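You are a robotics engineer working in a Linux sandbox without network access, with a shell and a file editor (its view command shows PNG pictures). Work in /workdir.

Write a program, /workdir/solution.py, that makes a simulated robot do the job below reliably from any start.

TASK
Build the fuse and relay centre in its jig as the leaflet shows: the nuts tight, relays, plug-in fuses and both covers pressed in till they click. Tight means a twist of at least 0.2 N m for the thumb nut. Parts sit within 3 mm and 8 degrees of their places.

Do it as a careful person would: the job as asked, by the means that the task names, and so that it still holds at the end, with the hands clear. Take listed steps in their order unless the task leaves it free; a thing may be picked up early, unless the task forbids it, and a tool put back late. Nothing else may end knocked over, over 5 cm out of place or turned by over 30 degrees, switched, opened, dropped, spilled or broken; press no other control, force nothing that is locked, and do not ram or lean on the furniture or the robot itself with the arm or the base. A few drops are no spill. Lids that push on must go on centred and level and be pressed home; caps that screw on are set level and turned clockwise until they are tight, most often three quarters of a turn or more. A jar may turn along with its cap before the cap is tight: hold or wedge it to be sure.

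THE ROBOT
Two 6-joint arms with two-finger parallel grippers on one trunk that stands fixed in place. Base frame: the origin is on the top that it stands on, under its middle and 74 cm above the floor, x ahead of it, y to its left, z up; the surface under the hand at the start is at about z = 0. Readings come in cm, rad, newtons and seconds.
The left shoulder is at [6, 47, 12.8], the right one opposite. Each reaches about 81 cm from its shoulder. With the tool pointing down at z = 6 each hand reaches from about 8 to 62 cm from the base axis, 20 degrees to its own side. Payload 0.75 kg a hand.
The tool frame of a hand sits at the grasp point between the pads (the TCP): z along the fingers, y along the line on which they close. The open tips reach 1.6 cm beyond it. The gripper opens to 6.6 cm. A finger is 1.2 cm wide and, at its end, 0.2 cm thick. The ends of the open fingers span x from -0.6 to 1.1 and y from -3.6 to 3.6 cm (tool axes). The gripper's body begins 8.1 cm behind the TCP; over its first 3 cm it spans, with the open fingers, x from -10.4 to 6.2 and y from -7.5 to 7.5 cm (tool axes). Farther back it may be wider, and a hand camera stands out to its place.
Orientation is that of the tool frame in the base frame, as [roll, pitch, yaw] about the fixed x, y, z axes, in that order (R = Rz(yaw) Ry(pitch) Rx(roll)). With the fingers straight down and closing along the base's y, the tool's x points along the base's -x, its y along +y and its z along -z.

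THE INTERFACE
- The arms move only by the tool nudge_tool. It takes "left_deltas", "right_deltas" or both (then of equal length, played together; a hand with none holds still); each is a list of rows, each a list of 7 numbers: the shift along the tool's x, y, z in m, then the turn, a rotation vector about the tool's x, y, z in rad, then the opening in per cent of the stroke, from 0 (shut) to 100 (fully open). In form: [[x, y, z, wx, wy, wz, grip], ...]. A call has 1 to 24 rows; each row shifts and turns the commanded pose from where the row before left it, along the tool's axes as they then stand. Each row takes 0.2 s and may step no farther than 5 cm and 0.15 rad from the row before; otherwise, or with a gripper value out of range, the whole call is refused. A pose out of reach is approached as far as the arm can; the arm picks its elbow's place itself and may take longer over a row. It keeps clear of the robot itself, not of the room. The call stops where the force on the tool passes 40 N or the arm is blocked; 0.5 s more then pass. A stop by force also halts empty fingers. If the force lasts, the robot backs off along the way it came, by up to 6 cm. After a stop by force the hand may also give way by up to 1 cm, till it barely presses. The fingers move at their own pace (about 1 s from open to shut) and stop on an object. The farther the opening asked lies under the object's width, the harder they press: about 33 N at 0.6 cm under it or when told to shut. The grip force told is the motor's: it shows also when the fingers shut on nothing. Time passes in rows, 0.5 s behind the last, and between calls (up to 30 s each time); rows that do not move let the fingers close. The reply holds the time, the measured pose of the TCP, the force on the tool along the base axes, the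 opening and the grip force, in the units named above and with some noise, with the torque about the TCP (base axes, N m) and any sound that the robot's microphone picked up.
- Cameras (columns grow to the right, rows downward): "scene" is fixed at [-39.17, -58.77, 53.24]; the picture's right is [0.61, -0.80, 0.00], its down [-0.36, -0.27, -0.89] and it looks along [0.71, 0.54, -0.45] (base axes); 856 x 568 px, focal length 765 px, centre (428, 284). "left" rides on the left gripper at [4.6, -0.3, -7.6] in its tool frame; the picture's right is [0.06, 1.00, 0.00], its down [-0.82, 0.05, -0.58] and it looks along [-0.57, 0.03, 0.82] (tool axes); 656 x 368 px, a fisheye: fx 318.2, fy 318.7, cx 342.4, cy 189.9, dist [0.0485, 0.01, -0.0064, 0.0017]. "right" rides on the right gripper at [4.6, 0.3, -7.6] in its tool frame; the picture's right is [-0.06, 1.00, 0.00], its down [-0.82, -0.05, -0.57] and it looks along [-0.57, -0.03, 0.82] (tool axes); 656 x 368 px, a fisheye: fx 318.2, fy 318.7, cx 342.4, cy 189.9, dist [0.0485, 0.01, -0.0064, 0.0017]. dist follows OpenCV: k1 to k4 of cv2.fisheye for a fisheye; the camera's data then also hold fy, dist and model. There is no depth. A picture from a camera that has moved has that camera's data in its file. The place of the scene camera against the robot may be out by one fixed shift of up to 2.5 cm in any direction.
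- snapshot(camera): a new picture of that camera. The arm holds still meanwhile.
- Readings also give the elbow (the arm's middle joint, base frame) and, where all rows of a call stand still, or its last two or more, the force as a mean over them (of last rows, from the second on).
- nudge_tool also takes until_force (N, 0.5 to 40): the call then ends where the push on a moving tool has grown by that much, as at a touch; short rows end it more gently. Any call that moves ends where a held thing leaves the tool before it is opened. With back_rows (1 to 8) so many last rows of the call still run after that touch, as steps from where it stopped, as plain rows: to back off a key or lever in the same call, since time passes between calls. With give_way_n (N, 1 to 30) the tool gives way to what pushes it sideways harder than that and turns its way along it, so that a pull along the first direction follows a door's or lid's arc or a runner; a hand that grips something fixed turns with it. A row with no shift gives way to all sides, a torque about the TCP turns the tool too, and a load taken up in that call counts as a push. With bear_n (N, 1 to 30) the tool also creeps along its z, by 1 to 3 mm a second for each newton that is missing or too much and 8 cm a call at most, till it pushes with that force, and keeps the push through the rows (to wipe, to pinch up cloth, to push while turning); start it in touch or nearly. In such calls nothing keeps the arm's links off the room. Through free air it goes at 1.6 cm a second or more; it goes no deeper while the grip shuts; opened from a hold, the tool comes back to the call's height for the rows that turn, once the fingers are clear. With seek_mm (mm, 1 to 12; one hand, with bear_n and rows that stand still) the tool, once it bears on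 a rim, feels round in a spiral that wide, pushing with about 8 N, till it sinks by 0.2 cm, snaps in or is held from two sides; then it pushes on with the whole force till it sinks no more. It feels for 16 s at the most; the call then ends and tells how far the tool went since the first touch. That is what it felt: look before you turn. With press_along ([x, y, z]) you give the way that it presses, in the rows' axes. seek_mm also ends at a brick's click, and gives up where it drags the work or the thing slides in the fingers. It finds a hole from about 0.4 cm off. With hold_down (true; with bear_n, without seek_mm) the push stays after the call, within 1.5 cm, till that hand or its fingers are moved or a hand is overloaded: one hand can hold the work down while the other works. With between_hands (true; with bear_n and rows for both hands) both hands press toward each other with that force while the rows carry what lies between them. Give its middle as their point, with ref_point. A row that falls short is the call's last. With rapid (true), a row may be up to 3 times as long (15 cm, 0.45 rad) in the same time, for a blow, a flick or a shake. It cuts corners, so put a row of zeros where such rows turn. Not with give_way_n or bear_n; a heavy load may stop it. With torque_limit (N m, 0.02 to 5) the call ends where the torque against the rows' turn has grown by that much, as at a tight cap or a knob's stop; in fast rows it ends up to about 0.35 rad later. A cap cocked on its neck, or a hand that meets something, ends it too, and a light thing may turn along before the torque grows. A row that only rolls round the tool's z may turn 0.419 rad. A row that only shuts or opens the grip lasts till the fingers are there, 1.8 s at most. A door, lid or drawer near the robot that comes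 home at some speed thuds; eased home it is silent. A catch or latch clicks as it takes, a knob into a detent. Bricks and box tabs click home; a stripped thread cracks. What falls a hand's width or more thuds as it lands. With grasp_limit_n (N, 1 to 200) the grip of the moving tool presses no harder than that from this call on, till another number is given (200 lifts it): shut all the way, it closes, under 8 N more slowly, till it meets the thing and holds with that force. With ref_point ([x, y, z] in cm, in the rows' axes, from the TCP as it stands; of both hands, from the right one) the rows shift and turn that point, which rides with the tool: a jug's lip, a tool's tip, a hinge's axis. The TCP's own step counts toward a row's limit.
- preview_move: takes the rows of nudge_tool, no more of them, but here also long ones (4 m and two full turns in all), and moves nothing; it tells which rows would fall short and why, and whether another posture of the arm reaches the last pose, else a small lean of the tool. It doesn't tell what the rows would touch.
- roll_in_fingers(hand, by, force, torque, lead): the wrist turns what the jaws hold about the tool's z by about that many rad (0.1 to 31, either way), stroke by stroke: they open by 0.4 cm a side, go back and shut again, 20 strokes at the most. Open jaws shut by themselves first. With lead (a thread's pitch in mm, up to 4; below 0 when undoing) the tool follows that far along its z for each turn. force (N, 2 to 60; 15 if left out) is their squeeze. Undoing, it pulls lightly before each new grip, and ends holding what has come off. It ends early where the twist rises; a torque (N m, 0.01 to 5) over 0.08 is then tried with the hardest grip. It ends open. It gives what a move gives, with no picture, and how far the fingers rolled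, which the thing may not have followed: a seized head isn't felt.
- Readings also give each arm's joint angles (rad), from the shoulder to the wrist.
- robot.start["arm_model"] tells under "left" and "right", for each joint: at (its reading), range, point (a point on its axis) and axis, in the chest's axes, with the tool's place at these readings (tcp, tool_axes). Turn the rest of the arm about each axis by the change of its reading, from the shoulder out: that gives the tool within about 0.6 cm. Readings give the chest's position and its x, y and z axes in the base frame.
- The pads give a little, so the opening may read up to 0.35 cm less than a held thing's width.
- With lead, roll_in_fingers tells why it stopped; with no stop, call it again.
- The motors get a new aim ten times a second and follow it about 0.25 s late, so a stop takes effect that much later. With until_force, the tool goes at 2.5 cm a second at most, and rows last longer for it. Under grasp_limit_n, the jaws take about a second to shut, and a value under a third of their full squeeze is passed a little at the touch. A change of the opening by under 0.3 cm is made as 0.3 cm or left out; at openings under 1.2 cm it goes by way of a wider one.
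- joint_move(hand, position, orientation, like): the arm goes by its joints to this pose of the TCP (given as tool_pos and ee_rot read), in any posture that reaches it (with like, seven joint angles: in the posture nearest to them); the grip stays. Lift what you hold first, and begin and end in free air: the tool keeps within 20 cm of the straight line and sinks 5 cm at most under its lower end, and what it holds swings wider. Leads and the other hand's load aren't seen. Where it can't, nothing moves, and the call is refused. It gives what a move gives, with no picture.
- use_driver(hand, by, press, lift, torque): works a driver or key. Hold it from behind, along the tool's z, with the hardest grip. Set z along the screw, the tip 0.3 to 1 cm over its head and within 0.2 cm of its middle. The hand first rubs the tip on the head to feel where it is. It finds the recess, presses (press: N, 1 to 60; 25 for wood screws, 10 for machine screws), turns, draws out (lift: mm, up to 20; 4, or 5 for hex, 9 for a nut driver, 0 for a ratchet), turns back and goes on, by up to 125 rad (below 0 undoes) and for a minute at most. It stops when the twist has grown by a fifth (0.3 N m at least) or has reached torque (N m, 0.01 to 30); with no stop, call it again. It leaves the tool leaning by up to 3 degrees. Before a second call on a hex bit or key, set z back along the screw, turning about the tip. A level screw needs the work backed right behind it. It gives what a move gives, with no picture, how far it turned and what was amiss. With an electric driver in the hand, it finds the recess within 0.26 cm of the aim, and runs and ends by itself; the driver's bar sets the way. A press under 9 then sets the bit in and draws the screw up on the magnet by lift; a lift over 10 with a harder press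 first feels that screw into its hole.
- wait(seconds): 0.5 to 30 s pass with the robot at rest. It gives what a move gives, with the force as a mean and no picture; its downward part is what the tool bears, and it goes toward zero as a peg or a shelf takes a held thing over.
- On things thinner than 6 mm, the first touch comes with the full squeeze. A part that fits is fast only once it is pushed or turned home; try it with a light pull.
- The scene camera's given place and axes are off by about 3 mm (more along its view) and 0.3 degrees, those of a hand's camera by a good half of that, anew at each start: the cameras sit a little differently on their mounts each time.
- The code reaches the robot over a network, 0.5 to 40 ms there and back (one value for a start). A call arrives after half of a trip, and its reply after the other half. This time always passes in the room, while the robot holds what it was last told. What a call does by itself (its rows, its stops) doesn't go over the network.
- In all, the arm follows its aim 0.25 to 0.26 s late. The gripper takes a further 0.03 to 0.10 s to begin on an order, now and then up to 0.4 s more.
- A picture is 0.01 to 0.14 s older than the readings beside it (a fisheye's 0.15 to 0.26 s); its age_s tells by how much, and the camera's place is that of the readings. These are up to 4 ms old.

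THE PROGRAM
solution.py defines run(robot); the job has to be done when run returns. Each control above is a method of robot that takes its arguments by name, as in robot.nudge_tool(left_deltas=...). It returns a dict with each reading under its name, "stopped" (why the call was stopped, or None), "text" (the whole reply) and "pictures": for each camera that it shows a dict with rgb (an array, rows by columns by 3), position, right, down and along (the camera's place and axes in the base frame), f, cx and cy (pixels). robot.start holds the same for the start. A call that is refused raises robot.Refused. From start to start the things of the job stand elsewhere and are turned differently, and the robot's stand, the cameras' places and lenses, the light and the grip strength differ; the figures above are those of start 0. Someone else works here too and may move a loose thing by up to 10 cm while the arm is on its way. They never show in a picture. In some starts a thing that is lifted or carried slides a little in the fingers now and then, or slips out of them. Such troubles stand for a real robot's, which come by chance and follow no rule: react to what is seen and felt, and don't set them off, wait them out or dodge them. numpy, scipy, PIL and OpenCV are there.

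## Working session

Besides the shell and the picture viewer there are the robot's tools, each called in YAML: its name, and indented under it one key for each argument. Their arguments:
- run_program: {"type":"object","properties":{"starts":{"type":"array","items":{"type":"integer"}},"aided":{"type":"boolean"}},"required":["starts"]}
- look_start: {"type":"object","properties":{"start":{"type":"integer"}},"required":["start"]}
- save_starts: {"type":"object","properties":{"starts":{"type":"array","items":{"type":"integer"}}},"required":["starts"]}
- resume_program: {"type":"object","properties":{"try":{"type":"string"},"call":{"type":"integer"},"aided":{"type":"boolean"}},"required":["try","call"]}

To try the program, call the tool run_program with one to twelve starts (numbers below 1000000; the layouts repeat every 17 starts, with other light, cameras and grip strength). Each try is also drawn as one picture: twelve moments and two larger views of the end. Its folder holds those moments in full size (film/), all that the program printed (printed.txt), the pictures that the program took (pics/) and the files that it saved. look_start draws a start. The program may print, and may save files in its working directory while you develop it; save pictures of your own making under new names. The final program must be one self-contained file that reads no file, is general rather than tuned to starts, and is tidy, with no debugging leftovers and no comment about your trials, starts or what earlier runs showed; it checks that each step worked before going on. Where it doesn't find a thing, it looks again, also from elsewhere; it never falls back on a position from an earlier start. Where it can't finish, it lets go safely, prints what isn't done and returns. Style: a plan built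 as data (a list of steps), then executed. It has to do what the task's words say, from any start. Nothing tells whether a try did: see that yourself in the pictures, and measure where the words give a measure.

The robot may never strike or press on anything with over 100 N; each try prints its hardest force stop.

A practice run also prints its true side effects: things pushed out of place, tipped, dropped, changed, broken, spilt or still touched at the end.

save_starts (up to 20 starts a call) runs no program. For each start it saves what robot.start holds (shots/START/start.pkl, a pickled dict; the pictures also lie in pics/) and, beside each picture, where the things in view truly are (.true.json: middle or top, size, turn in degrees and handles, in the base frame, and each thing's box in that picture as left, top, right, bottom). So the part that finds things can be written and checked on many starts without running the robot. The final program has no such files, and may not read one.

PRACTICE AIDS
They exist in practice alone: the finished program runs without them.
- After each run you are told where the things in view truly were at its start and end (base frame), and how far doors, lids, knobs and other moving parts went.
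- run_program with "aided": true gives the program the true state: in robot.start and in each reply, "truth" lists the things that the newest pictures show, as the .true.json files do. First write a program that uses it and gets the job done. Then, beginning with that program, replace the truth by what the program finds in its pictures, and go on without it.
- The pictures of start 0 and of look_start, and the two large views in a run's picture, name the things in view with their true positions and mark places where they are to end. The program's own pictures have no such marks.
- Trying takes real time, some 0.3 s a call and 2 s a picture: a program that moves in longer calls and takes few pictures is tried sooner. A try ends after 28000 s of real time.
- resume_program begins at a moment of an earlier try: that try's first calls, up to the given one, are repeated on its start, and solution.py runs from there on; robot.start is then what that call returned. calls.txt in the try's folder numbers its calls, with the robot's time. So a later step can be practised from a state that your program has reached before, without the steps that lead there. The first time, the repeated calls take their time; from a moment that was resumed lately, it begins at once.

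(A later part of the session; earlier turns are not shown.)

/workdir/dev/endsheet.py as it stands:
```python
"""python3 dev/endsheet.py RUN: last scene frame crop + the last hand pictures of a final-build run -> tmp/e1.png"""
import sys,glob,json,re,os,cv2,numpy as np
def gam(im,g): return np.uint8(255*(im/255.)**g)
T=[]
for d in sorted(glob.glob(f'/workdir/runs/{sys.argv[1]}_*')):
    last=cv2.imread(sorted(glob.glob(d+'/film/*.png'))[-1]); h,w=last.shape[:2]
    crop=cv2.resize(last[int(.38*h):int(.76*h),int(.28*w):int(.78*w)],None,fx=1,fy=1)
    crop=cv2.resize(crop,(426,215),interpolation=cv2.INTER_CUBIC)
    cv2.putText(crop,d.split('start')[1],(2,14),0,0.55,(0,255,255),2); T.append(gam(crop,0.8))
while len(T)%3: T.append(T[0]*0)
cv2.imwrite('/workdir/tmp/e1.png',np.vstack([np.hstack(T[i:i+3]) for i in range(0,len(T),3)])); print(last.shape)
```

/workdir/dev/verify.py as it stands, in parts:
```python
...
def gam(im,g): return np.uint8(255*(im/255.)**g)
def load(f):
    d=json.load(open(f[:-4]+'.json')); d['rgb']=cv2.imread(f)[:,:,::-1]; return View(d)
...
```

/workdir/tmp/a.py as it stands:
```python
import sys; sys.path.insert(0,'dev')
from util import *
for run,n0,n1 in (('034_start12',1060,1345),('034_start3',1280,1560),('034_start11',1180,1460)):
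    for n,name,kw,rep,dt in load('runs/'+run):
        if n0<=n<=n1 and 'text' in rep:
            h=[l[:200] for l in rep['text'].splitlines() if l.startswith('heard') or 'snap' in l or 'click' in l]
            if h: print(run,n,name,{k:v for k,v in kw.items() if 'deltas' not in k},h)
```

```bash
cd /workdir; echo ---130; grep -B8 -A8 "TROUBLE" runs/049_start130/log.txt | cut -c1-200 | head -30; echo ---135; grep -B22 -A8 "TROUBLE micro" runs/049_start135/log.txt | cut -c1-200 | head -50; echo --- pressed without click; grep -h "pressed" runs/049_*/log.txt | grep -v "snap\|click" | cut -c1-200 | head; echo; grep -h "pressed" runs/049_*/log.txt | wc -l
```

```text
---130
1276    at grip [0.06 0.04 0.03] [2.5 1.3 2.8]
1278    pushed 0.0 0.0 [-0.11  0.08 -0.16] [-11.6  -0.1   1.8]
1287   examine 30 A fuse 2 [ 60.53 -36.91   0.47] up [-1.    0.   -0.03] score 0.65 doubt 0.54 odd 0.00
1287   move False right cost 2.42 tilts 2 0 width 2.9 [ 10.4 -13.8   1.7]
1290    last look 0.62 (was 0.65) seen 91 [ 0.01 -0.05  0.05]
1296    at grip [-0.04  0.03 -0.25] [2.1 0.8 2.1]
1297    shut 2.79 2.9
1300    in hand 0.65 seen 70 [-0.039 -0.008  0.057 -0.     0.003  0.002]
1300   TROUBLE 30 A fuse, far row no free way
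1305    in hand 0.77 seen 70 [-0.036 -0.008  0.056  0.    -0.007  0.002]
1309    put down [-0.04 -0.1  -0.04] [ 0.1 -2.4 13.8]
1314    lies 0.64
1314   move False right cost 2.14 tilts 1 0 width 2.9 [ 10.4 -19.8   1.7]
1317    last look 0.67 (was 0.64) seen 91 [ 0.01 -0.02  0.02]
1323    at grip [ 0.08 -0.01  0.02] [-0.7  0.7  3.2]
1324    shut 2.79 2.9
1327    in hand 0.71 seen 68 [-0.046 -0.016  0.067 -0.001 -0.006  0.006]
---135
1059    box 0.70 seen 143 [-0.172 -0.083 -0.016  0.008 -0.003  0.002]
1059    over its place [ 0.01 -0.03 -0.59] [-0.1 -0.3  0.2]
1063    entered [-0.05 -0.15 -0.71] [ 0.3 -4.  12. ]
1065    felt [-0.02 -0.17 -0.55] [ 0.3  0.5 -0.1] None []
1071    in hand 0.89 seen 24 [ 0.159 -0.011 -0.017  0.    -0.055 -0.005]
1071    box 0.71 seen 144 [-0.199 -0.107 -0.015  0.007 -0.004  0.003]
1071    over its place [ 0.05 -0.02 -0.53] [-0.5 -0.2  0.3]
1075    entered [-0.07 -0.18 -0.7 ] [-0.8 -4.1 10.4]
1077    felt [-0.03 -0.17 -0.52] [0.3 0.8 0.5] None []
1083    in hand 0.90 seen 24 [ 0.161 -0.013 -0.011  0.001 -0.048 -0.007]
1083    box 0.69 seen 142 [-0.214 -0.078 -0.033  0.007 -0.003  0.003]
1083    over its place [-0.1  -0.08 -0.51] [-0.6  0.4 -0.4]
1087    entered [-0.09 -0.14 -0.58] [-0.6 -6.5 16.9]
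1089    felt [-0.09 -0.17 -0.5 ] [0.  1.3 0.1] None []
1095    in hand 0.80 seen 36 [ 0.166 -0.031  0.019 -0.    -0.041 -0.008]
1095    box 0.70 seen 142 [-0.204 -0.075 -0.012  0.008 -0.003  0.003]
1095    over its place [-0.06 -0.01 -0.39] [-0.2  0.2  0.1]
1099    entered [-0.09 -0.13 -0.52] [-0.7 -4.3 10.9]
1101    felt [ 0.   -0.19 -0.41] [ 1.2  0.  -0.9] None []
1107    in hand 0.84 seen 40 [-0.004 -0.045  0.049 -0.002 -0.219 -0.004]
1107    box 0.69 seen 143 [-0.183 -0.07  -0.017  0.007 -0.003  0.001]
1107    over its place [ 0.08  0.32 -0.44] [ 9.5 -0.2  0.2]
1108   TROUBLE micro relay, near row it does not go in
1113    in hand 0.48 seen 21 [-0.02   0.006  0.587  0.    -0.006 -0.   ]
1117    put down [-0.    0.07  0.02] [2.1 0.3 2.7]
1122    lies 0.57
1122   move True right cost 0.24 tilts 0 0 width 2.2 [27.9  4.2  5.8]
1125    last look 0.47 (was 0.57) seen 59 [-0.03 -0.01 -0.04]
1131    at grip [-0.03 -0.16 -0.  ] [1.4 0.2 4. ]
1132    shut 2.08 2.2
1135    in hand 0.59 seen 32 [-0.001  0.005  0.073  0.    -0.027  0.   ]
--- pressed without click
 868    pressed [ 0.06 -0.04 -0.02] [-0.2  2.1  2.2] [] stopped in row 2 (left hand): the force on the tool passed its limit at 40 N (the readings are from after the stop); the commanded pose is now t

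136
```

```bash
cd /workdir; export OMP_NUM_THREADS=1 OPENBLAS_NUM_THREADS=1; python3 dev/build.py final; cp -r src old/src_050; cp solution.py old/final_050.py; diff old/final_048.py solution.py; grep -n "open(\|truth\|DEV\| log(" solution.py
```

```text
2470 lines
unused: []
2443a2444
>             print(f"Setback at {step.name}: {mishap}")
```

run_program:
  starts: [198,199,200,201,202,203,204,205,206,207,208,209]
  aided: false

```text
start 198: the program ran to its end; ended at 2001 s after 1539 calls; force stops 1, the hardest at 40 N; side effects: none; picture: runs/050_start198/film.png
truly, at the start (base frame, cm): copper busbar middle [16.7, 23.5, 0.7], turned -154.0 degrees; strip fuse middle [15.8, 0.7, 0.7], turned 149.0 degrees; strip fuse middle [43.8, 21.8, 0.8], turned 140.0 degrees; power relay middle [21.0, -17.4, 1.5], turned 179.0 degrees; power relay middle [33.3, -25.8, 1.3], turned -113.0 degrees; micro relay middle [37.0, -56.7, 0.8], turned -70.0 degrees; micro relay middle [14.3, -5.8, 0.8], turned -141.0 degrees; plug-in fuse middle [20.3, -7.6, 0.5], turned -23.0 degrees; plug-in fuse middle [43.1, -21.5, 0.5], turned -153.0 degrees; plug-in fuse middle [59.8, -34.4, 0.5], turned 70.0 degrees; plug-in fuse middle [43.5, -28.2, 0.5], turned 62.0 degrees; plug-in fuse middle [22.6, -54.3, 0.5], turned -75.0 degrees; plug-in fuse middle [21.7, -23.4, 0.7], turned -174.0 degrees; thumb nut middle [34.6, 31.6, 1.9], turned -69.0 degrees; thumb nut middle [27.4, 42.2, 1.1], turned 50.0 degrees; thumb nut middle [11.9, 13.7, 1.1], turned 171.0 degrees
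truly, at the end (base frame, cm): copper busbar middle [30.4, 4.2, 4.7], turned 90.0 degrees; strip fuse middle [33.1, 1.6, 4.6], turned 90.0 degrees; strip fuse middle [27.8, 1.5, 4.6], turned 90.0 degrees; power relay middle [33.1, -6.8, 3.7], turned -90.0 degrees; power relay middle [27.9, -6.8, 3.7], turned -90.0 degrees; micro relay middle [33.1, -11.0, 3.7], turned -90.0 degrees; micro relay middle [27.9, -11.0, 3.7], turned -90.0 degrees; plug-in fuse middle [33.1, -14.1, 3.4], turned -90.0 degrees; plug-in fuse middle [27.9, -16.7, 3.4], turned -90.0 degrees; plug-in fuse middle [33.1, -19.3, 3.5], turned -90.0 degrees; plug-in fuse middle [27.9, -14.1, 3.4], turned -90.0 degrees; plug-in fuse middle [33.1, -16.7, 3.5], turned -90.0 degrees; plug-in fuse middle [27.9, -19.3, 3.5], turned -90.0 degrees; thumb nut middle [33.1, -0.9, 5.5], turned -132.0 degrees; thumb nut middle [33.1, 4.2, 5.5], turned -50.0 degrees; thumb nut middle [27.9, 4.2, 5.5], turned 89.0 degrees
Setback at thumb nut 2, far row: the nut is not tight

start 199: the program ran to its end; ended at 2245 s after 1721 calls; force stops 2, the hardest at 40 N; side effects: none; picture: runs/050_start199/film.png
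truly, at the start (base frame, cm): copper busbar middle [18.4, 10.9, 0.7], turned 23.0 degrees; strip fuse middle [19.6, 48.3, 0.7], turned 118.0 degrees; strip fuse middle [30.7, 21.5, 1.1], turned 34.0 degrees; power relay middle [15.9, -4.7, 1.3], turned 18.0 degrees; power relay middle [34.5, -40.2, 1.3], turned -32.0 degrees; micro relay middle [19.3, -13.7, 0.8], turned 168.0 degrees; micro relay middle [44.5, 3.8, 0.8], turned 47.0 degrees; plug-in fuse middle [38.9, -15.7, 0.5], turned 71.0 degrees; plug-in fuse middle [12.6, -19.0, 0.5], turned 67.0 degrees; plug-in fuse middle [32.3, -46.7, 0.5], turned -158.0 degrees; plug-in fuse middle [9.8, 0.1, 0.5], turned 55.0 degrees; plug-in fuse middle [43.6, -3.2, 0.5], turned -7.0 degrees; plug-in fuse middle [29.2, -17.7, 0.5], turned -10.0 degrees; thumb nut middle [24.6, 21.8, 1.3], turned 177.0 degrees; thumb nut middle [12.8, 10.0, 1.1], turned 21.0 degrees; thumb nut middle [42.4, 9.2, 1.1], turned -112.0 degrees
truly, at the end (base frame, cm): copper busbar middle [30.6, 14.2, 4.7], turned -90.0 degrees; strip fuse middle [33.2, 11.6, 4.6], turned 90.0 degrees; strip fuse middle [27.9, 11.6, 4.6], turned -90.0 degrees; power relay middle [28.0, 3.3, 3.7], turned -90.0 degrees; power relay middle [33.1, 3.3, 3.7], turned -90.0 degrees; micro relay middle [33.2, -0.9, 3.7], turned -90.0 degrees; micro relay middle [27.9, -0.9, 3.7], turned -90.0 degrees; plug-in fuse middle [28.0, -6.6, 3.4], turned -90.0 degrees; plug-in fuse middle [33.2, -4.0, 3.4], turned -90.0 degrees; plug-in fuse middle [27.9, -4.0, 3.5], turned -90.0 degrees; plug-in fuse middle [33.1, -9.2, 3.4], turned -90.0 degrees; plug-in fuse middle [33.1, -6.6, 3.4], turned -90.0 degrees; plug-in fuse middle [28.0, -9.2, 3.4], turned -90.0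 degrees; thumb nut middle [27.9, 14.2, 5.5], turned 161.0 degrees; thumb nut middle [33.1, 9.1, 5.5], turned -67.0 degrees; thumb nut middle [27.9, 9.1, 5.5], turned 72.0 degrees

start 200: the program ran to its end; ended at 1945 s after 1559 calls; force stops 1, the hardest at 40 N; side effects: none; picture: runs/050_start200/film.png
truly, at the start (base frame, cm): copper busbar middle [19.1, 6.0, 0.7], turned 76.0 degrees; strip fuse middle [13.2, 13.4, 0.9], turned 172.0 degrees; strip fuse middle [60.1, 22.6, 0.7], turned 81.0 degrees; power relay middle [23.3, -38.0, 2.7], turned 0.0 degrees; power relay middle [26.8, -50.2, 1.3], turned 26.0 degrees; micro relay middle [14.6, -14.6, 0.8], turned -91.0 degrees; micro relay middle [8.2, -22.4, 0.8], turned 179.0 degrees; plug-in fuse middle [29.1, -56.1, 0.5], turned 77.0 degrees; plug-in fuse middle [13.3, -35.8, 0.5], turned -163.0 degrees; plug-in fuse middle [39.7, -7.3, 0.7], turned -12.0 degrees; plug-in fuse middle [41.6, -20.0, 0.5], turned 76.0 degrees; plug-in fuse middle [38.0, -26.3, 0.5], turned -119.0 degrees; plug-in fuse middle [30.6, -27.8, 0.5], turned 114.0 degrees; thumb nut middle [37.5, 16.0, 1.1], turned -9.0 degrees; thumb nut middle [42.6, 5.3, 1.1], turned -179.0 degrees; thumb nut middle [11.8, -7.3, 1.1], turned -119.0 degrees
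truly, at the end (base frame, cm): copper busbar middle [30.6, 4.2, 4.7], turned 90.0 degrees; strip fuse middle [33.1, 1.6, 4.6], turned -90.0 degrees; strip fuse middle [28.0, 1.6, 4.6], turned 90.0 degrees; power relay middle [33.1, -6.8, 3.7], turned 90.0 degrees; power relay middle [28.0, -6.8, 3.7], turned -90.0 degrees; micro relay middle [27.9, -11.0, 3.7], turned -90.0 degrees; micro relay middle [33.1, -11.0, 3.7], turned -90.0 degrees; plug-in fuse middle [27.9, -16.7, 3.4], turned -90.0 degrees; plug-in fuse middle [33.1, -14.1, 3.4], turned -90.0 degrees; plug-in fuse middle [33.1, -19.3, 3.4], turned -90.0 degrees; plug-in fuse middle [27.9, -14.1, 3.4], turned -90.0 degrees; plug-in fuse middle [33.2, -16.7, 3.4], turned -90.0 degrees; plug-in fuse middle [27.9, -19.3, 3.5], turned -90.0 degrees; thumb nut middle [33.2, 4.2, 5.5], turned 175.0 degrees; thumb nut middle [28.0, -0.9, 5.5], turned 73.0 degrees; thumb nut middle [33.2, -0.9, 5.5], turned -72.0 degrees

start 201: the program ran to its end; ended at 1948 s after 1482 calls; force stops 1, the hardest at 40 N; side effects: none; picture: runs/050_start201/film.png
truly, at the start (base frame, cm): copper busbar middle [23.0, 23.6, 0.7], turned 92.0 degrees; strip fuse middle [45.0, 44.6, 0.7], turned 10.0 degrees; strip fuse middle [13.9, 31.7, 0.7], turned 38.0 degrees; power relay middle [31.6, -16.3, 1.3], turned 83.0 degrees; power relay middle [6.2, -15.2, 1.3], turned -37.0 degrees; micro relay middle [16.3, -9.4, 0.8], turned 8.0 degrees; micro relay middle [5.2, -8.7, 0.8], turned 136.0 degrees; plug-in fuse middle [13.2, 12.0, 0.5], turned 124.0 degrees; plug-in fuse middle [43.3, -14.5, 0.5], turned 91.0 degrees; plug-in fuse middle [44.0, -7.0, 0.5], turned -13.0 degrees; plug-in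 fuse middle [25.5, -45.9, 0.5], turned -9.0 degrees; plug-in fuse middle [7.4, -25.5, 0.5], turned 59.0 degrees; plug-in fuse middle [15.8, -1.3, 0.5], turned 60.0 degrees; thumb nut middle [37.7, 21.4, 1.1], turned -124.0 degrees; thumb nut middle [30.2, 47.9, 1.1], turned 85.0 degrees; thumb nut middle [43.6, 23.4, 1.1], turned 54.0 degrees
truly, at the end (base frame, cm): copper busbar middle [30.5, 14.2, 4.7], turned 90.0 degrees; strip fuse middle [33.1, 11.6, 4.6], turned -90.0 degrees; strip fuse middle [27.9, 11.7, 4.6], turned 89.0 degrees; power relay middle [27.9, 3.2, 3.7], turned -90.0 degrees; power relay middle [33.1, 3.2, 3.7], turned -90.0 degrees; micro relay middle [27.9, -1.0, 3.7], turned -90.0 degrees; micro relay middle [33.1, -1.0, 3.7], turned -90.0 degrees; plug-in fuse middle [27.9, -6.7, 3.4], turned -90.0 degrees; plug-in fuse middle [33.1, -4.1, 3.4], turned -90.0 degrees; plug-in fuse middle [33.1, -9.3, 3.4], turned -90.0 degrees; plug-in fuse middle [27.9, -4.1, 3.4], turned -90.0 degrees; plug-in fuse middle [33.1, -6.7, 3.4], turned -90.0 degrees; plug-in fuse middle [27.9, -9.3, 3.4], turned -90.0 degrees; thumb nut middle [27.9, 14.2, 5.5], turned 94.0 degrees; thumb nut middle [33.1, 14.2, 5.5], turned -98.0 degrees; thumb nut middle [27.9, 9.1, 5.5], turned 94.0 degrees

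start 202: the program ran to its end; ended at 2263 s after 1709 calls; force stops 2, the hardest at 44 N; side effects: none; picture: runs/050_start202/film.png
truly, at the start (base frame, cm): copper busbar middle [44.1, 15.8, 0.7], turned -175.0 degrees; strip fuse middle [18.7, 39.9, 0.7], turned -82.0 degrees; strip fuse middle [43.1, 38.2, 1.5], turned 103.0 degrees; power relay middle [16.3, -14.8, 1.3], turned 60.0 degrees; power relay middle [10.7, -15.9, 1.3], turned -74.0 degrees; micro relay middle [14.1, -35.2, 0.8], turned 129.0 degrees; micro relay middle [33.0, -44.2, 0.8], turned 43.0 degrees; plug-in fuse middle [27.4, -51.0, 0.5], turned -31.0 degrees; plug-in fuse middle [42.1, -15.9, 0.5], turned 160.0 degrees; plug-in fuse middle [21.5, -0.6, 0.9], turned -180.0 degrees; plug-in fuse middle [41.7, -48.2, 0.5], turned 6.0 degrees; plug-in fuse middle [15.0, -22.3, 0.5], turned -2.0 degrees; plug-in fuse middle [40.0, -3.2, 0.5], turned -169.0 degrees; thumb nut middle [13.4, 3.1, 1.1], turned -53.0 degrees; thumb nut middle [44.3, 26.3, 1.3], turned -95.0 degrees; thumb nut middle [13.7, 15.1, 1.1], turned 72.0 degrees
truly, at the end (base frame, cm): copper busbar middle [30.5, 9.1, 4.7], turned -91.0 degrees; strip fuse middle [33.2, 6.5, 4.6], turned 90.0 degrees; strip fuse middle [28.0, 6.5, 4.6], turned -90.0 degrees; power relay middle [27.9, -1.8, 3.7], turned -90.0 degrees; power relay middle [33.2, -1.8, 3.7], turned -90.0 degrees; micro relay middle [33.1, -6.0, 3.7], turned -90.0 degrees; micro relay middle [27.9, -6.0, 3.7], turned -90.0 degrees; plug-in fuse middle [33.1, -9.1, 3.4], turned -90.0 degrees; plug-in fuse middle [27.9, -11.7, 3.4], turned -90.0 degrees; plug-in fuse middle [33.2, -14.3, 3.4], turned -90.0 degrees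; plug-in fuse middle [27.9, -9.1, 3.4], turned -90.0 degrees; plug-in fuse middle [33.1, -11.7, 3.4], turned -90.0 degrees; plug-in fuse middle [27.9, -14.3, 3.4], turned -90.0 degrees; thumb nut middle [28.0, 4.0, 5.5], turned 121.0 degrees; thumb nut middle [33.2, 4.0, 5.5], turned -111.0 degrees; thumb nut middle [28.0, 9.1, 5.5], turned -80.0 degrees
Setback at thumb nut 2, far row: it does not go in

start 203: the program ran to its end; ended at 2190 s after 1665 calls; force stops 2, the hardest at 48 N; side effects: none; picture: runs/050_start203/film.png
truly, at the start (base frame, cm): copper busbar middle [17.6, 33.6, 0.7], turned -18.0 degrees; strip fuse middle [40.3, 22.1, 0.7], turned 97.0 degrees; strip fuse middle [39.8, 33.9, 1.5], turned -37.0 degrees; power relay middle [42.5, 0.1, 1.3], turned 178.0 degrees; power relay middle [30.4, -35.0, 1.3], turned -163.0 degrees; micro relay middle [16.7, 16.6, 0.8], turned -141.0 degrees; micro relay middle [14.6, 6.8, 0.8], turned -134.0 degrees; plug-in fuse middle [19.6, -11.3, 0.5], turned 143.0 degrees; plug-in fuse middle [11.9, -21.1, 0.5], turned 122.0 degrees; plug-in fuse middle [27.6, -10.7, 0.5], turned 163.0 degrees; plug-in fuse middle [20.5, 4.9, 0.5], turned 52.0 degrees; plug-in fuse middle [13.5, -29.3, 0.5], turned -165.0 degrees; plug-in fuse middle [17.2, -5.3, 0.5], turned 14.0 degrees; thumb nut middle [21.2, 54.3, 1.1], turned -118.0 degrees; thumb nut middle [45.1, 22.5, 1.1], turned 21.0 degrees; thumb nut middle [44.0, 5.6, 1.1], turned 5.0 degrees
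truly, at the end (base frame, cm): copper busbar middle [30.5, 19.2, 4.7], turned -90.0 degrees; strip fuse middle [33.1, 16.6, 4.6], turned 90.0 degrees; strip fuse middle [27.9, 16.7, 4.6], turned -90.0 degrees; power relay middle [27.9, 8.2, 3.7], turned -90.0 degrees; power relay middle [33.1, 8.2, 3.7], turned -90.0 degrees; micro relay middle [27.9, 4.0, 3.7], turned -90.0 degrees; micro relay middle [33.1, 4.0, 3.7], turned -90.0 degrees; plug-in fuse middle [27.9, -1.7, 3.4], turned -90.0 degrees; plug-in fuse middle [33.1, 0.9, 3.4], turned -90.0 degrees; plug-in fuse middle [27.9, 0.9, 3.4], turned -90.0 degrees; plug-in fuse middle [33.0, -4.3, 3.4], turned -90.0 degrees; plug-in fuse middle [33.1, -1.7, 3.4], turned -90.0 degrees; plug-in fuse middle [27.8, -4.3, 3.4], turned -90.0 degrees; thumb nut middle [33.1, 19.2, 5.5], turned 87.0 degrees; thumb nut middle [33.1, 14.1, 5.5], turned -171.0 degrees; thumb nut middle [27.9, 14.1, 5.5], turned -126.0 degrees
Setback at power relay, near row: the fingers did not get down to it
Setback at micro relay, near row: it is no longer where it was

start 204: the program ran to its end; ended at 2060 s after 1597 calls; force stops 5, the hardest at 42 N; side effects: none; picture: runs/050_start204/film.png
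truly, at the start (base frame, cm): copper busbar middle [37.4, 42.6, 2.0], turned -53.0 degrees; strip fuse middle [18.1, 18.9, 0.7], turned -57.0 degrees; strip fuse middle [43.0, 19.3, 0.7], turned 100.0 degrees; power relay middle [40.2, -13.2, 1.5], turned 21.0 degrees; power relay middle [17.6, -14.7, 1.3], turned -61.0 degrees; micro relay middle [20.9, -5.7, 0.8], turned -111.0 degrees; micro relay middle [9.3, -3.5, 0.8], turned 91.0 degrees; plug-in fuse middle [44.0, -12.0, 0.5], turned 33.0 degrees; plug-in fuse middle [42.6, 6.3, 0.5], turned 58.0 degrees; plug-in fuse middle [40.8, 0.0, 0.5], turned -20.0 degrees; plug-in fuse middle [15.9, -5.3, 0.5], turned -105.0 degrees; plug-in fuse middle [4.8, -21.7, 0.5], turned -119.0 degrees; plug-in fuse middle [35.1, -18.1, 0.5], turned -27.0 degrees; thumb nut middle [41.4, 31.9, 1.9], turned 162.0 degrees; thumb nut middle [33.9, 48.7, 1.1], turned -123.0 degrees; thumb nut middle [9.7, 25.7, 1.1], turned -129.0 degrees
truly, at the end (base frame, cm): copper busbar middle [30.5, 14.2, 4.7], turned -90.0 degrees; strip fuse middle [33.0, 11.6, 4.6], turned -90.0 degrees; strip fuse middle [27.9, 11.6, 4.6], turned 90.0 degrees; power relay middle [27.9, 3.2, 3.7], turned -90.0 degrees; power relay middle [33.1, 3.2, 3.7], turned -90.0 degrees; micro relay middle [27.9, -1.0, 3.7], turned -90.0 degrees; micro relay middle [33.1, -1.0, 3.7], turned -90.0 degrees; plug-in fuse middle [33.1, -4.1, 3.4], turned -90.0 degrees; plug-in fuse middle [27.9, -6.7, 3.4], turned -90.0 degrees; plug-in fuse middle [33.0, -9.3, 3.4], turned -90.0 degrees; plug-in fuse middle [27.9, -4.1, 3.4], turned -90.0 degrees; plug-in fuse middle [33.1, -6.7, 3.4], turned -90.0 degrees; plug-in fuse middle [27.9, -9.3, 3.5], turned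 -90.0 degrees; thumb nut middle [33.1, 9.0, 5.5], turned -37.0 degrees; thumb nut middle [27.9, 14.1, 5.5], turned 155.0 degrees; thumb nut middle [33.1, 14.1, 5.5], turned -118.0 degrees
Setback at 100 A strip fuse: it is no longer where it was

start 205: the program ran to its end; ended at 2016 s after 1553 calls; force stops 2, the hardest at 40 N; side effects: none; picture: runs/050_start205/film.png
truly, at the start (base frame, cm): copper busbar middle [21.3, 14.4, 1.3], turned -25.0 degrees; strip fuse middle [20.1, 32.0, 1.5], turned 87.0 degrees; strip fuse middle [31.4, 40.5, 0.7], turned -51.0 degrees; power relay middle [30.5, -25.2, 1.8], turned -77.0 degrees; power relay middle [42.7, -16.9, 1.3], turned -19.0 degrees; micro relay middle [11.8, -12.4, 0.8], turned 44.0 degrees; micro relay middle [39.5, -6.5, 1.1], turned 0.0 degrees; plug-in fuse middle [8.2, -28.0, 0.5], turned 48.0 degrees; plug-in fuse middle [38.0, -24.7, 1.0], turned -90.0 degrees; plug-in fuse middle [16.2, -28.1, 0.5], turned 51.0 degrees; plug-in fuse middle [42.3, -49.8, 0.5], turned 106.0 degrees; plug-in fuse middle [32.6, -50.6, 0.5], turned 15.0 degrees; plug-in fuse middle [11.6, -18.4, 0.5], turned 174.0 degrees; thumb nut middle [19.3, 0.0, 1.1], turned 174.0 degrees; thumb nut middle [36.8, 13.3, 1.2], turned 142.0 degrees; thumb nut middle [42.4, 9.0, 1.1], turned 37.0 degrees
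truly, at the end (base frame, cm): copper busbar middle [30.5, 4.1, 4.7], turned -90.0 degrees; strip fuse middle [33.1, 1.6, 4.6], turned 90.0 degrees; strip fuse middle [27.9, 1.6, 4.6], turned -90.0 degrees; power relay middle [33.1, -6.8, 3.7], turned -90.0 degrees; power relay middle [27.9, -6.7, 3.7], turned -90.0 degrees; micro relay middle [33.1, -11.0, 3.7], turned -90.0 degrees; micro relay middle [27.9, -10.9, 3.7], turned -90.0 degrees; plug-in fuse middle [33.1, -14.1, 3.4], turned -90.0 degrees; plug-in fuse middle [27.9, -16.6, 3.5], turned -90.0 degrees; plug-in fuse middle [27.9, -14.0, 3.4], turned -90.0 degrees; plug-in fuse middle [33.1, -19.3, 3.5], turned -90.0 degrees; plug-in fuse middle [33.1, -16.7, 3.4], turned -90.0 degrees; plug-in fuse middle [27.9, -19.2, 3.5], turned -90.0 degrees; thumb nut middle [27.9, 4.2, 5.5], turned 93.0 degrees; thumb nut middle [33.1, 4.2, 5.5], turned -154.0 degrees; thumb nut middle [33.1, -0.9, 5.5], turned 54.0 degrees
Setback at thumb nut 2, far row: stopped in row 8 (left hand): the held thing left the tool; the commanded pose is now the measured one

start 206: the program ran to its end; ended at 2047 s after 1638 calls; force stops 1, the hardest at 40 N; side effects: none; picture: runs/050_start206/film.png
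truly, at the start (base frame, cm): copper busbar middle [26.4, 41.2, 1.5], turned -67.0 degrees; strip fuse middle [17.9, 2.1, 0.7], turned 127.0 degrees; strip fuse middle [25.8, 28.7, 1.5], turned 87.0 degrees; power relay middle [39.6, -14.0, 1.8], turned 0.0 degrees; power relay middle [7.7, -20.9, 1.3], turned -67.0 degrees; micro relay middle [24.0, -40.4, 0.8], turned -49.0 degrees; micro relay middle [15.7, -8.5, 0.8], turned 44.0 degrees; plug-in fuse middle [8.6, -30.3, 0.5], turned 154.0 degrees; plug-in fuse middle [19.9, -35.2, 1.7], turned 180.0 degrees; plug-in fuse middle [40.8, -0.7, 0.5], turned 83.0 degrees; plug-in fuse middle [15.1, -14.3, 0.5], turned -134.0 degrees; plug-in fuse middle [37.2, -42.3, 0.5], turned -95.0 degrees; plug-in fuse middle [31.3, -42.9, 0.5], turned -35.0 degrees; thumb nut middle [3.1, 14.7, 1.1], turned -41.0 degrees; thumb nut middle [42.0, 16.6, 1.1], turned 16.0 degrees; thumb nut middle [31.1, 23.4, 1.2], turned -174.0 degrees
truly, at the end (base frame, cm): copper busbar middle [30.5, 14.2, 4.7], turned -90.0 degrees; strip fuse middle [33.0, 11.6, 4.6], turned 90.0 degrees; strip fuse middle [27.9, 11.6, 4.6], turned 91.0 degrees; power relay middle [27.9, 3.3, 3.7], turned -90.0 degrees; power relay middle [33.1, 3.2, 3.7], turned -90.0 degrees; micro relay middle [33.1, -1.0, 3.7], turned -90.0 degrees; micro relay middle [27.8, -0.9, 3.7], turned -90.0 degrees; plug-in fuse middle [33.0, -4.0, 3.4], turned -90.0 degrees; plug-in fuse middle [27.8, -6.6, 3.4], turned 90.0 degrees; plug-in fuse middle [33.1, -9.3, 3.4], turned -90.0 degrees; plug-in fuse middle [27.9, -4.0, 3.4], turned -90.0 degrees; plug-in fuse middle [33.1, -6.7, 3.4], turned -90.0 degrees; plug-in fuse middle [27.8, -9.2, 3.4], turned -90.0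 degrees; thumb nut middle [27.9, 14.2, 5.5], turned -90.0 degrees; thumb nut middle [27.9, 9.1, 5.5], turned -160.0 degrees; thumb nut middle [33.1, 9.1, 5.5], turned -43.0 degrees
Setback at thumb nut 1, near row: the fingers missed it

start 207: the program ran to its end; ended at 1982 s after 1518 calls; force stops 3, the hardest at 45 N; side effects: none; picture: runs/050_start207/film.png
truly, at the start (base frame, cm): copper busbar middle [26.1, 40.2, 1.5], turned 147.0 degrees; strip fuse middle [18.4, 30.0, 0.7], turned -97.0 degrees; strip fuse middle [44.3, 35.3, 0.8], turned 12.0 degrees; power relay middle [7.9, -7.8, 1.3], turned -58.0 degrees; power relay middle [14.8, -0.5, 1.3], turned -152.0 degrees; micro relay middle [35.5, -41.7, 0.8], turned -167.0 degrees; micro relay middle [1.6, -22.9, 0.8], turned 91.0 degrees; plug-in fuse middle [13.1, -15.9, 0.5], turned 38.0 degrees; plug-in fuse middle [19.0, -16.1, 0.5], turned -129.0 degrees; plug-in fuse middle [42.6, -15.1, 0.5], turned 137.0 degrees; plug-in fuse middle [12.2, -23.8, 0.5], turned -144.0 degrees; plug-in fuse middle [44.2, -5.9, 0.5], turned 37.0 degrees; plug-in fuse middle [10.7, -31.7, 0.5], turned -125.0 degrees; thumb nut middle [21.5, 20.6, 1.2], turned -155.0 degrees; thumb nut middle [16.9, 10.3, 1.1], turned 46.0 degrees; thumb nut middle [43.0, 14.7, 1.1], turned -47.0 degrees
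truly, at the end (base frame, cm): copper busbar middle [30.5, 14.1, 4.7], turned 90.0 degrees; strip fuse middle [33.1, 11.5, 4.6], turned -90.0 degrees; strip fuse middle [27.9, 11.6, 4.6], turned -90.0 degrees; power relay middle [33.1, 3.2, 3.7], turned -90.0 degrees; power relay middle [27.9, 3.2, 3.7], turned -90.0 degrees; micro relay middle [27.8, -1.0, 3.7], turned -90.0 degrees; micro relay middle [33.1, -1.0, 3.7], turned -90.0 degrees; plug-in fuse middle [33.0, -4.1, 3.4], turned -90.0 degrees; plug-in fuse middle [27.8, -6.7, 3.5], turned -90.0 degrees; plug-in fuse middle [33.0, -9.3, 3.4], turned -90.0 degrees; plug-in fuse middle [27.8, -4.1, 3.4], turned -90.0 degrees; plug-in fuse middle [33.0, -6.7, 3.4], turned -90.0 degrees; plug-in fuse middle [27.8, -9.3, 3.4], turned -90.0 degrees; thumb nut middle [33.1, 14.1, 5.5], turned 25.0 degrees; thumb nut middle [27.9, 14.2, 5.5], turned 164.0 degrees; thumb nut middle [27.9, 9.1, 5.5], turned 37.0 degrees

start 208: the program ran to its end; ended at 2087 s after 1656 calls; force stops 1, the hardest at 40 N; side effects: none; picture: runs/050_start208/film.png
truly, at the start (base frame, cm): copper busbar middle [20.2, 40.6, 0.7], turned -109.0 degrees; strip fuse middle [45.9, 33.9, 0.7], turned -149.0 degrees; strip fuse middle [13.7, 31.0, 0.7], turned 172.0 degrees; power relay middle [40.8, -16.8, 1.3], turned -68.0 degrees; power relay middle [20.1, -17.8, 1.3], turned 66.0 degrees; micro relay middle [19.4, -22.2, 0.8], turned 168.0 degrees; micro relay middle [14.5, 0.5, 0.8], turned 50.0 degrees; plug-in fuse middle [26.9, -54.7, 0.5], turned -27.0 degrees; plug-in fuse middle [8.6, -16.1, 0.5], turned -175.0 degrees; plug-in fuse middle [20.6, -9.8, 0.5], turned -125.0 degrees;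 plug-in fuse middle [15.9, -27.3, 0.5], turned -106.0 degrees; plug-in fuse middle [14.5, -36.4, 0.5], turned -83.0 degrees; plug-in fuse middle [27.7, -27.8, 0.5], turned -151.0 degrees; thumb nut middle [55.5, 18.2, 1.1], turned -11.0 degrees; thumb nut middle [21.8, 29.3, 1.9], turned -166.0 degrees; thumb nut middle [15.9, 8.4, 1.1], turned 163.0 degrees
truly, at the end (base frame, cm): copper busbar middle [30.5, 4.1, 4.7], turned 90.0 degrees; strip fuse middle [33.0, 1.6, 4.6], turned 90.0 degrees; strip fuse middle [27.8, 1.6, 4.6], turned 90.0 degrees; power relay middle [27.9, -6.8, 3.7], turned -90.0 degrees; power relay middle [33.0, -6.8, 3.7], turned -90.0 degrees; micro relay middle [33.1, -11.0, 3.7], turned -90.0 degrees; micro relay middle [27.9, -11.0, 3.7], turned -90.0 degrees; plug-in fuse middle [33.1, -14.1, 3.4], turned -90.0 degrees; plug-in fuse middle [27.8, -16.7, 3.4], turned -90.0 degrees; plug-in fuse middle [33.0, -19.3, 3.4], turned -90.0 degrees; plug-in fuse middle [27.8, -14.1, 3.4], turned -90.0 degrees; plug-in fuse middle [33.0, -16.7, 3.4], turned -90.0 degrees; plug-in fuse middle [27.8, -19.3, 3.4], turned -90.0 degrees; thumb nut middle [33.1, -1.0, 5.5], turned 91.0 degrees; thumb nut middle [33.1, 4.1, 5.5], turned 12.0 degrees; thumb nut middle [27.9, 4.1, 5.5], turned -13.0 degrees

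start 209: the program ran to its end; ended at 2187 s after 1682 calls; force stops 4, the hardest at 43 N; side effects: none; picture: runs/050_start209/film.png
truly, at the start (base frame, cm): copper busbar middle [48.2, 30.6, 0.7], turned 135.0 degrees; strip fuse middle [25.6, 26.5, 1.7], turned -23.0 degrees; strip fuse middle [16.7, 19.6, 0.7], turned -3.0 degrees; power relay middle [14.4, 8.5, 1.3], turned -39.0 degrees; power relay middle [23.5, -39.7, 1.3], turned 144.0 degrees; micro relay middle [16.9, 0.5, 0.8], turned -72.0 degrees; micro relay middle [43.9, 8.0, 0.8], turned 28.0 degrees; plug-in fuse middle [12.3, -7.7, 0.5], turned -65.0 degrees; plug-in fuse middle [15.6, -25.4, 0.5], turned 105.0 degrees; plug-in fuse middle [46.9, -39.8, 0.5], turned -68.0 degrees; plug-in fuse middle [20.6, -15.3, 0.5], turned -45.0 degrees; plug-in fuse middle [43.7, -9.5, 0.5], turned 63.0 degrees; plug-in fuse middle [39.3, -2.3, 1.0], turned 0.0 degrees; thumb nut middle [36.8, 55.2, 1.1], turned 180.0 degrees; thumb nut middle [20.1, 50.7, 1.1], turned 113.0 degrees; thumb nut middle [11.6, 30.1, 1.1], turned -75.0 degrees
truly, at the end (base frame, cm): copper busbar middle [30.5, 14.2, 4.7], turned -90.0 degrees; strip fuse middle [33.1, 11.6, 4.6], turned -90.0 degrees; strip fuse middle [28.0, 11.6, 4.6], turned -90.0 degrees; power relay middle [27.9, 3.2, 3.7], turned -90.0 degrees; power relay middle [33.1, 3.2, 3.7], turned -90.0 degrees; micro relay middle [33.1, -1.0, 3.7], turned -90.0 degrees; micro relay middle [27.9, -1.0, 3.7], turned -90.0 degrees; plug-in fuse middle [27.9, -6.7, 3.4], turned -90.0 degrees; plug-in fuse middle [33.0, -4.1, 3.4], turned -90.0 degrees; plug-in fuse middle [33.0, -9.3, 3.4], turned -90.0 degrees; plug-in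 fuse middle [27.9, -4.1, 3.4], turned -90.0 degrees; plug-in fuse middle [33.1, -6.7, 3.4], turned -90.0 degrees; plug-in fuse middle [27.8, -9.3, 3.5], turned -90.0 degrees; thumb nut middle [27.9, 9.1, 5.5], turned 2.0 degrees; thumb nut middle [33.1, 14.2, 5.5], turned -65.0 degrees; thumb nut middle [27.9, 14.2, 5.5], turned -172.0 degrees
Setback at 30 A fuse, far row: something is in the way
Setback at 30 A fuse, far row: something is in the way
Setback at 30 A fuse, far row: something is in the way
```

```bash
cd /workdir; export OMP_NUM_THREADS=1 OPENBLAS_NUM_THREADS=1
cat >> dev/verify.py <<'E'
W=[]
for d in sorted(glob.glob(f'/workdir/runs/{sys.argv[1]}_*')):
    fs=sorted((f for f in glob.glob(d+'/pics/*.png') if 'scene' not in f),key=lambda f:int(os.path.basename(f).split('_')[0]))
    hands=''.join('L' if 'left' in f else 'r' for f in fs)
    m=max(re.finditer('L+',hands),key=lambda m:m.end()-m.start())
    u=gam(cv2.resize(cv2.imread(fs[m.end()-1]),(426,239),interpolation=cv2.INTER_AREA),0.8); cv2.putText(u,d.split('start')[1],(2,14),0,0.55,(0,255,255),2); W.append(u)
while len(W)%3: W.append(W[0]*0)
cv2.imwrite('/workdir/tmp/e4.png',np.vstack([np.hstack(W[i:i+3]) for i in range(0,len(W),3)]))
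E
python3 dev/verify.py 050; python3 dev/endsheet.py 050
```

```text
198 224 LLLLLLLLrrrrrrr 0.29
199 245 LLLLLLLrrrrrrr 0.23
200 220 LLLLLLLLLrrrrrrrr 0.27
201 210 LLLLLLLLrrrrrrrr 0.20
202 249 LLLLLLLLLrrrrrrrr 0.25
203 238 LLLLLLLLrrrrrrrL 0.21
204 231 LLLLLLLLrrrrrrrr 0.22
205 222 LLLLLLLLLrrrrrrrr 0.38
206 237 LLLLLLLLLrrrrrrrr 0.37
207 218 LLLLLLLLrrrrrrrr 0.36
208 237 LLLLLLLrrrrrrrrrr 0.31
209 238 LLLLLLLLrrrrrrrrr 0.31
(400, 640, 3)
```

View /workdir/tmp/e1.png

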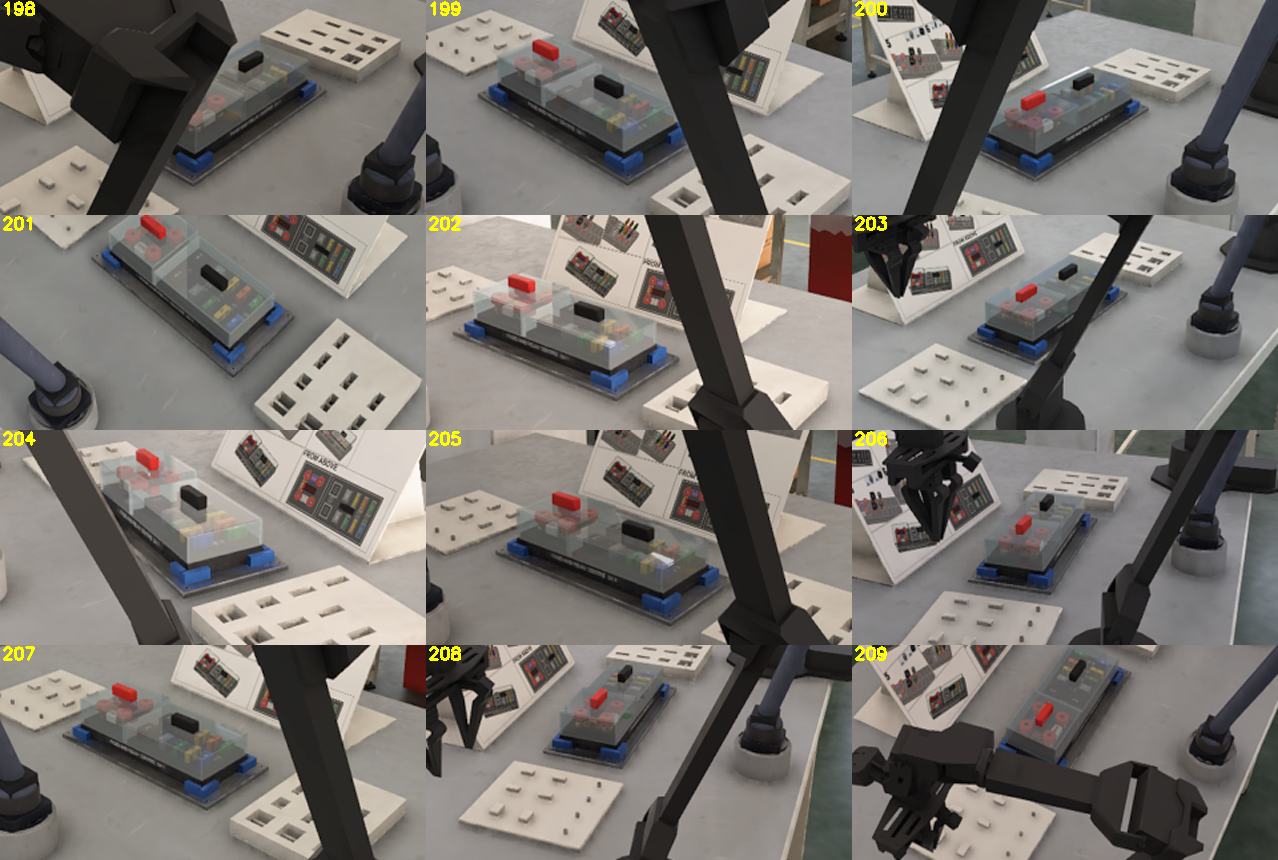

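View /workdir/tmp/e2.png

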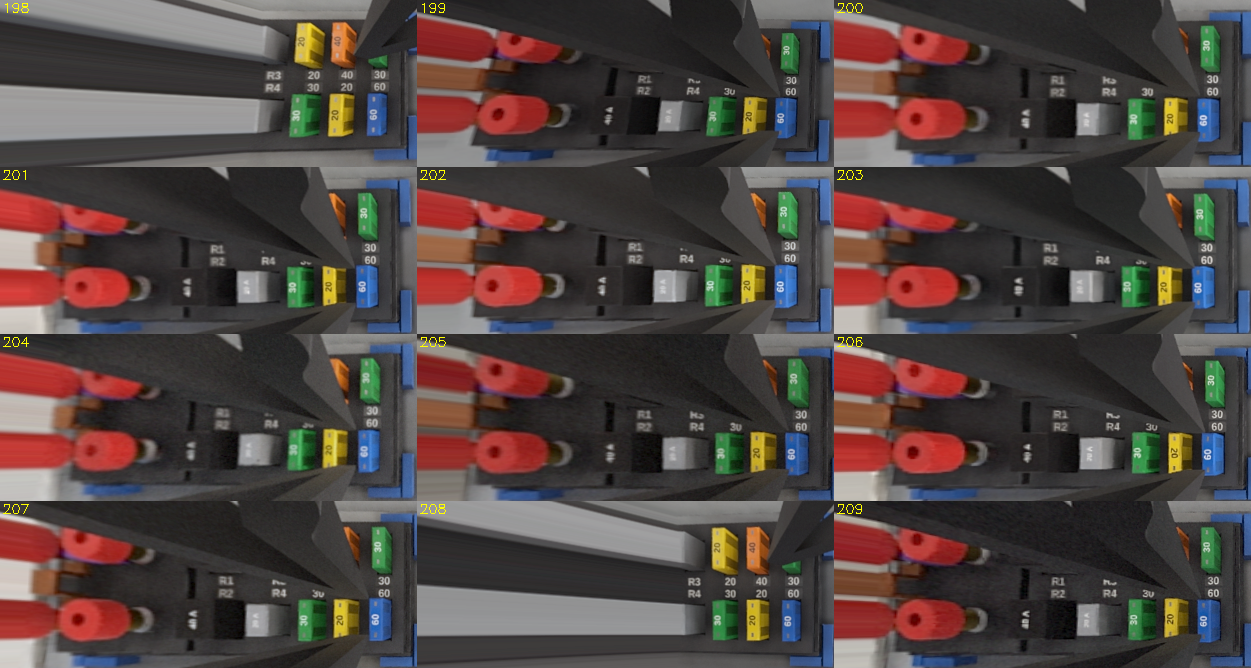

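View /workdir/tmp/e4.png

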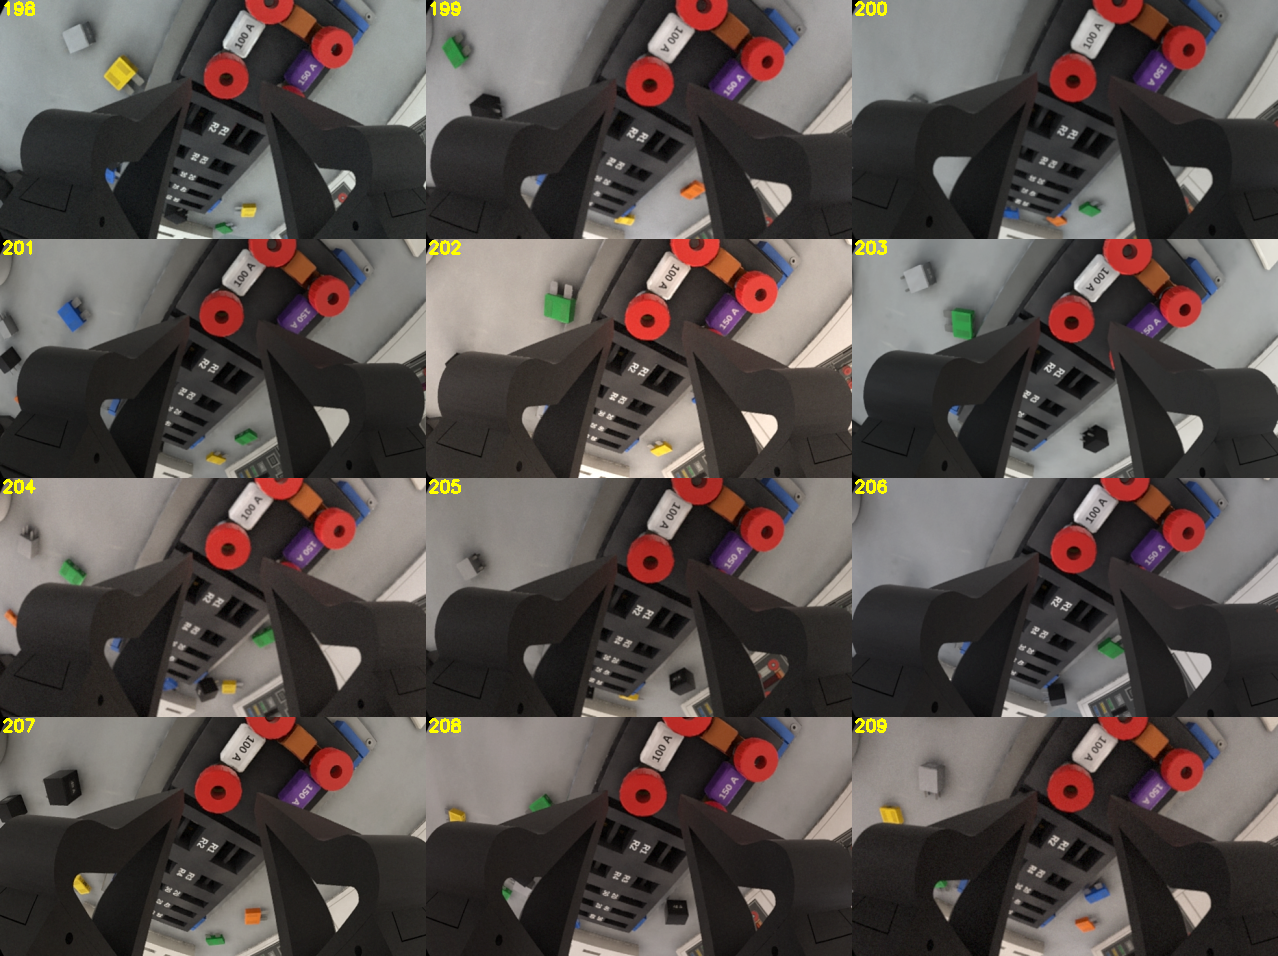

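```bash
cd /workdir; export OMP_NUM_THREADS=1 OPENBLAS_NUM_THREADS=1; python3 - <<'E'
import glob,os,cv2,json,numpy as np
d='runs/050_start209'
fs=sorted((f for f in glob.glob(d+'/pics/*.png') if 'scene' not in f),key=lambda f:int(os.path.basename(f).split('_')[0]))
sel=fs[-52:-27]
T=[]
for f in sel:
    im=np.uint8(255*(cv2.resize(cv2.imread(f),(262,147),interpolation=cv2.INTER_AREA)/255.)**0.75)
    p=json.load(open(f[:-4]+'.json'))['position']
    cv2.putText(im,os.path.basename(f)[:6]+' %.0f %.0f %.0f'%tuple(p),(2,12),0,0.42,(0,255,255)); T.append(im)
cv2.imwrite('tmp/m.png',np.vstack([np.hstack(T[i:i+5]) for i in range(0,25,5)]))
E
```

```text
(no output)
```

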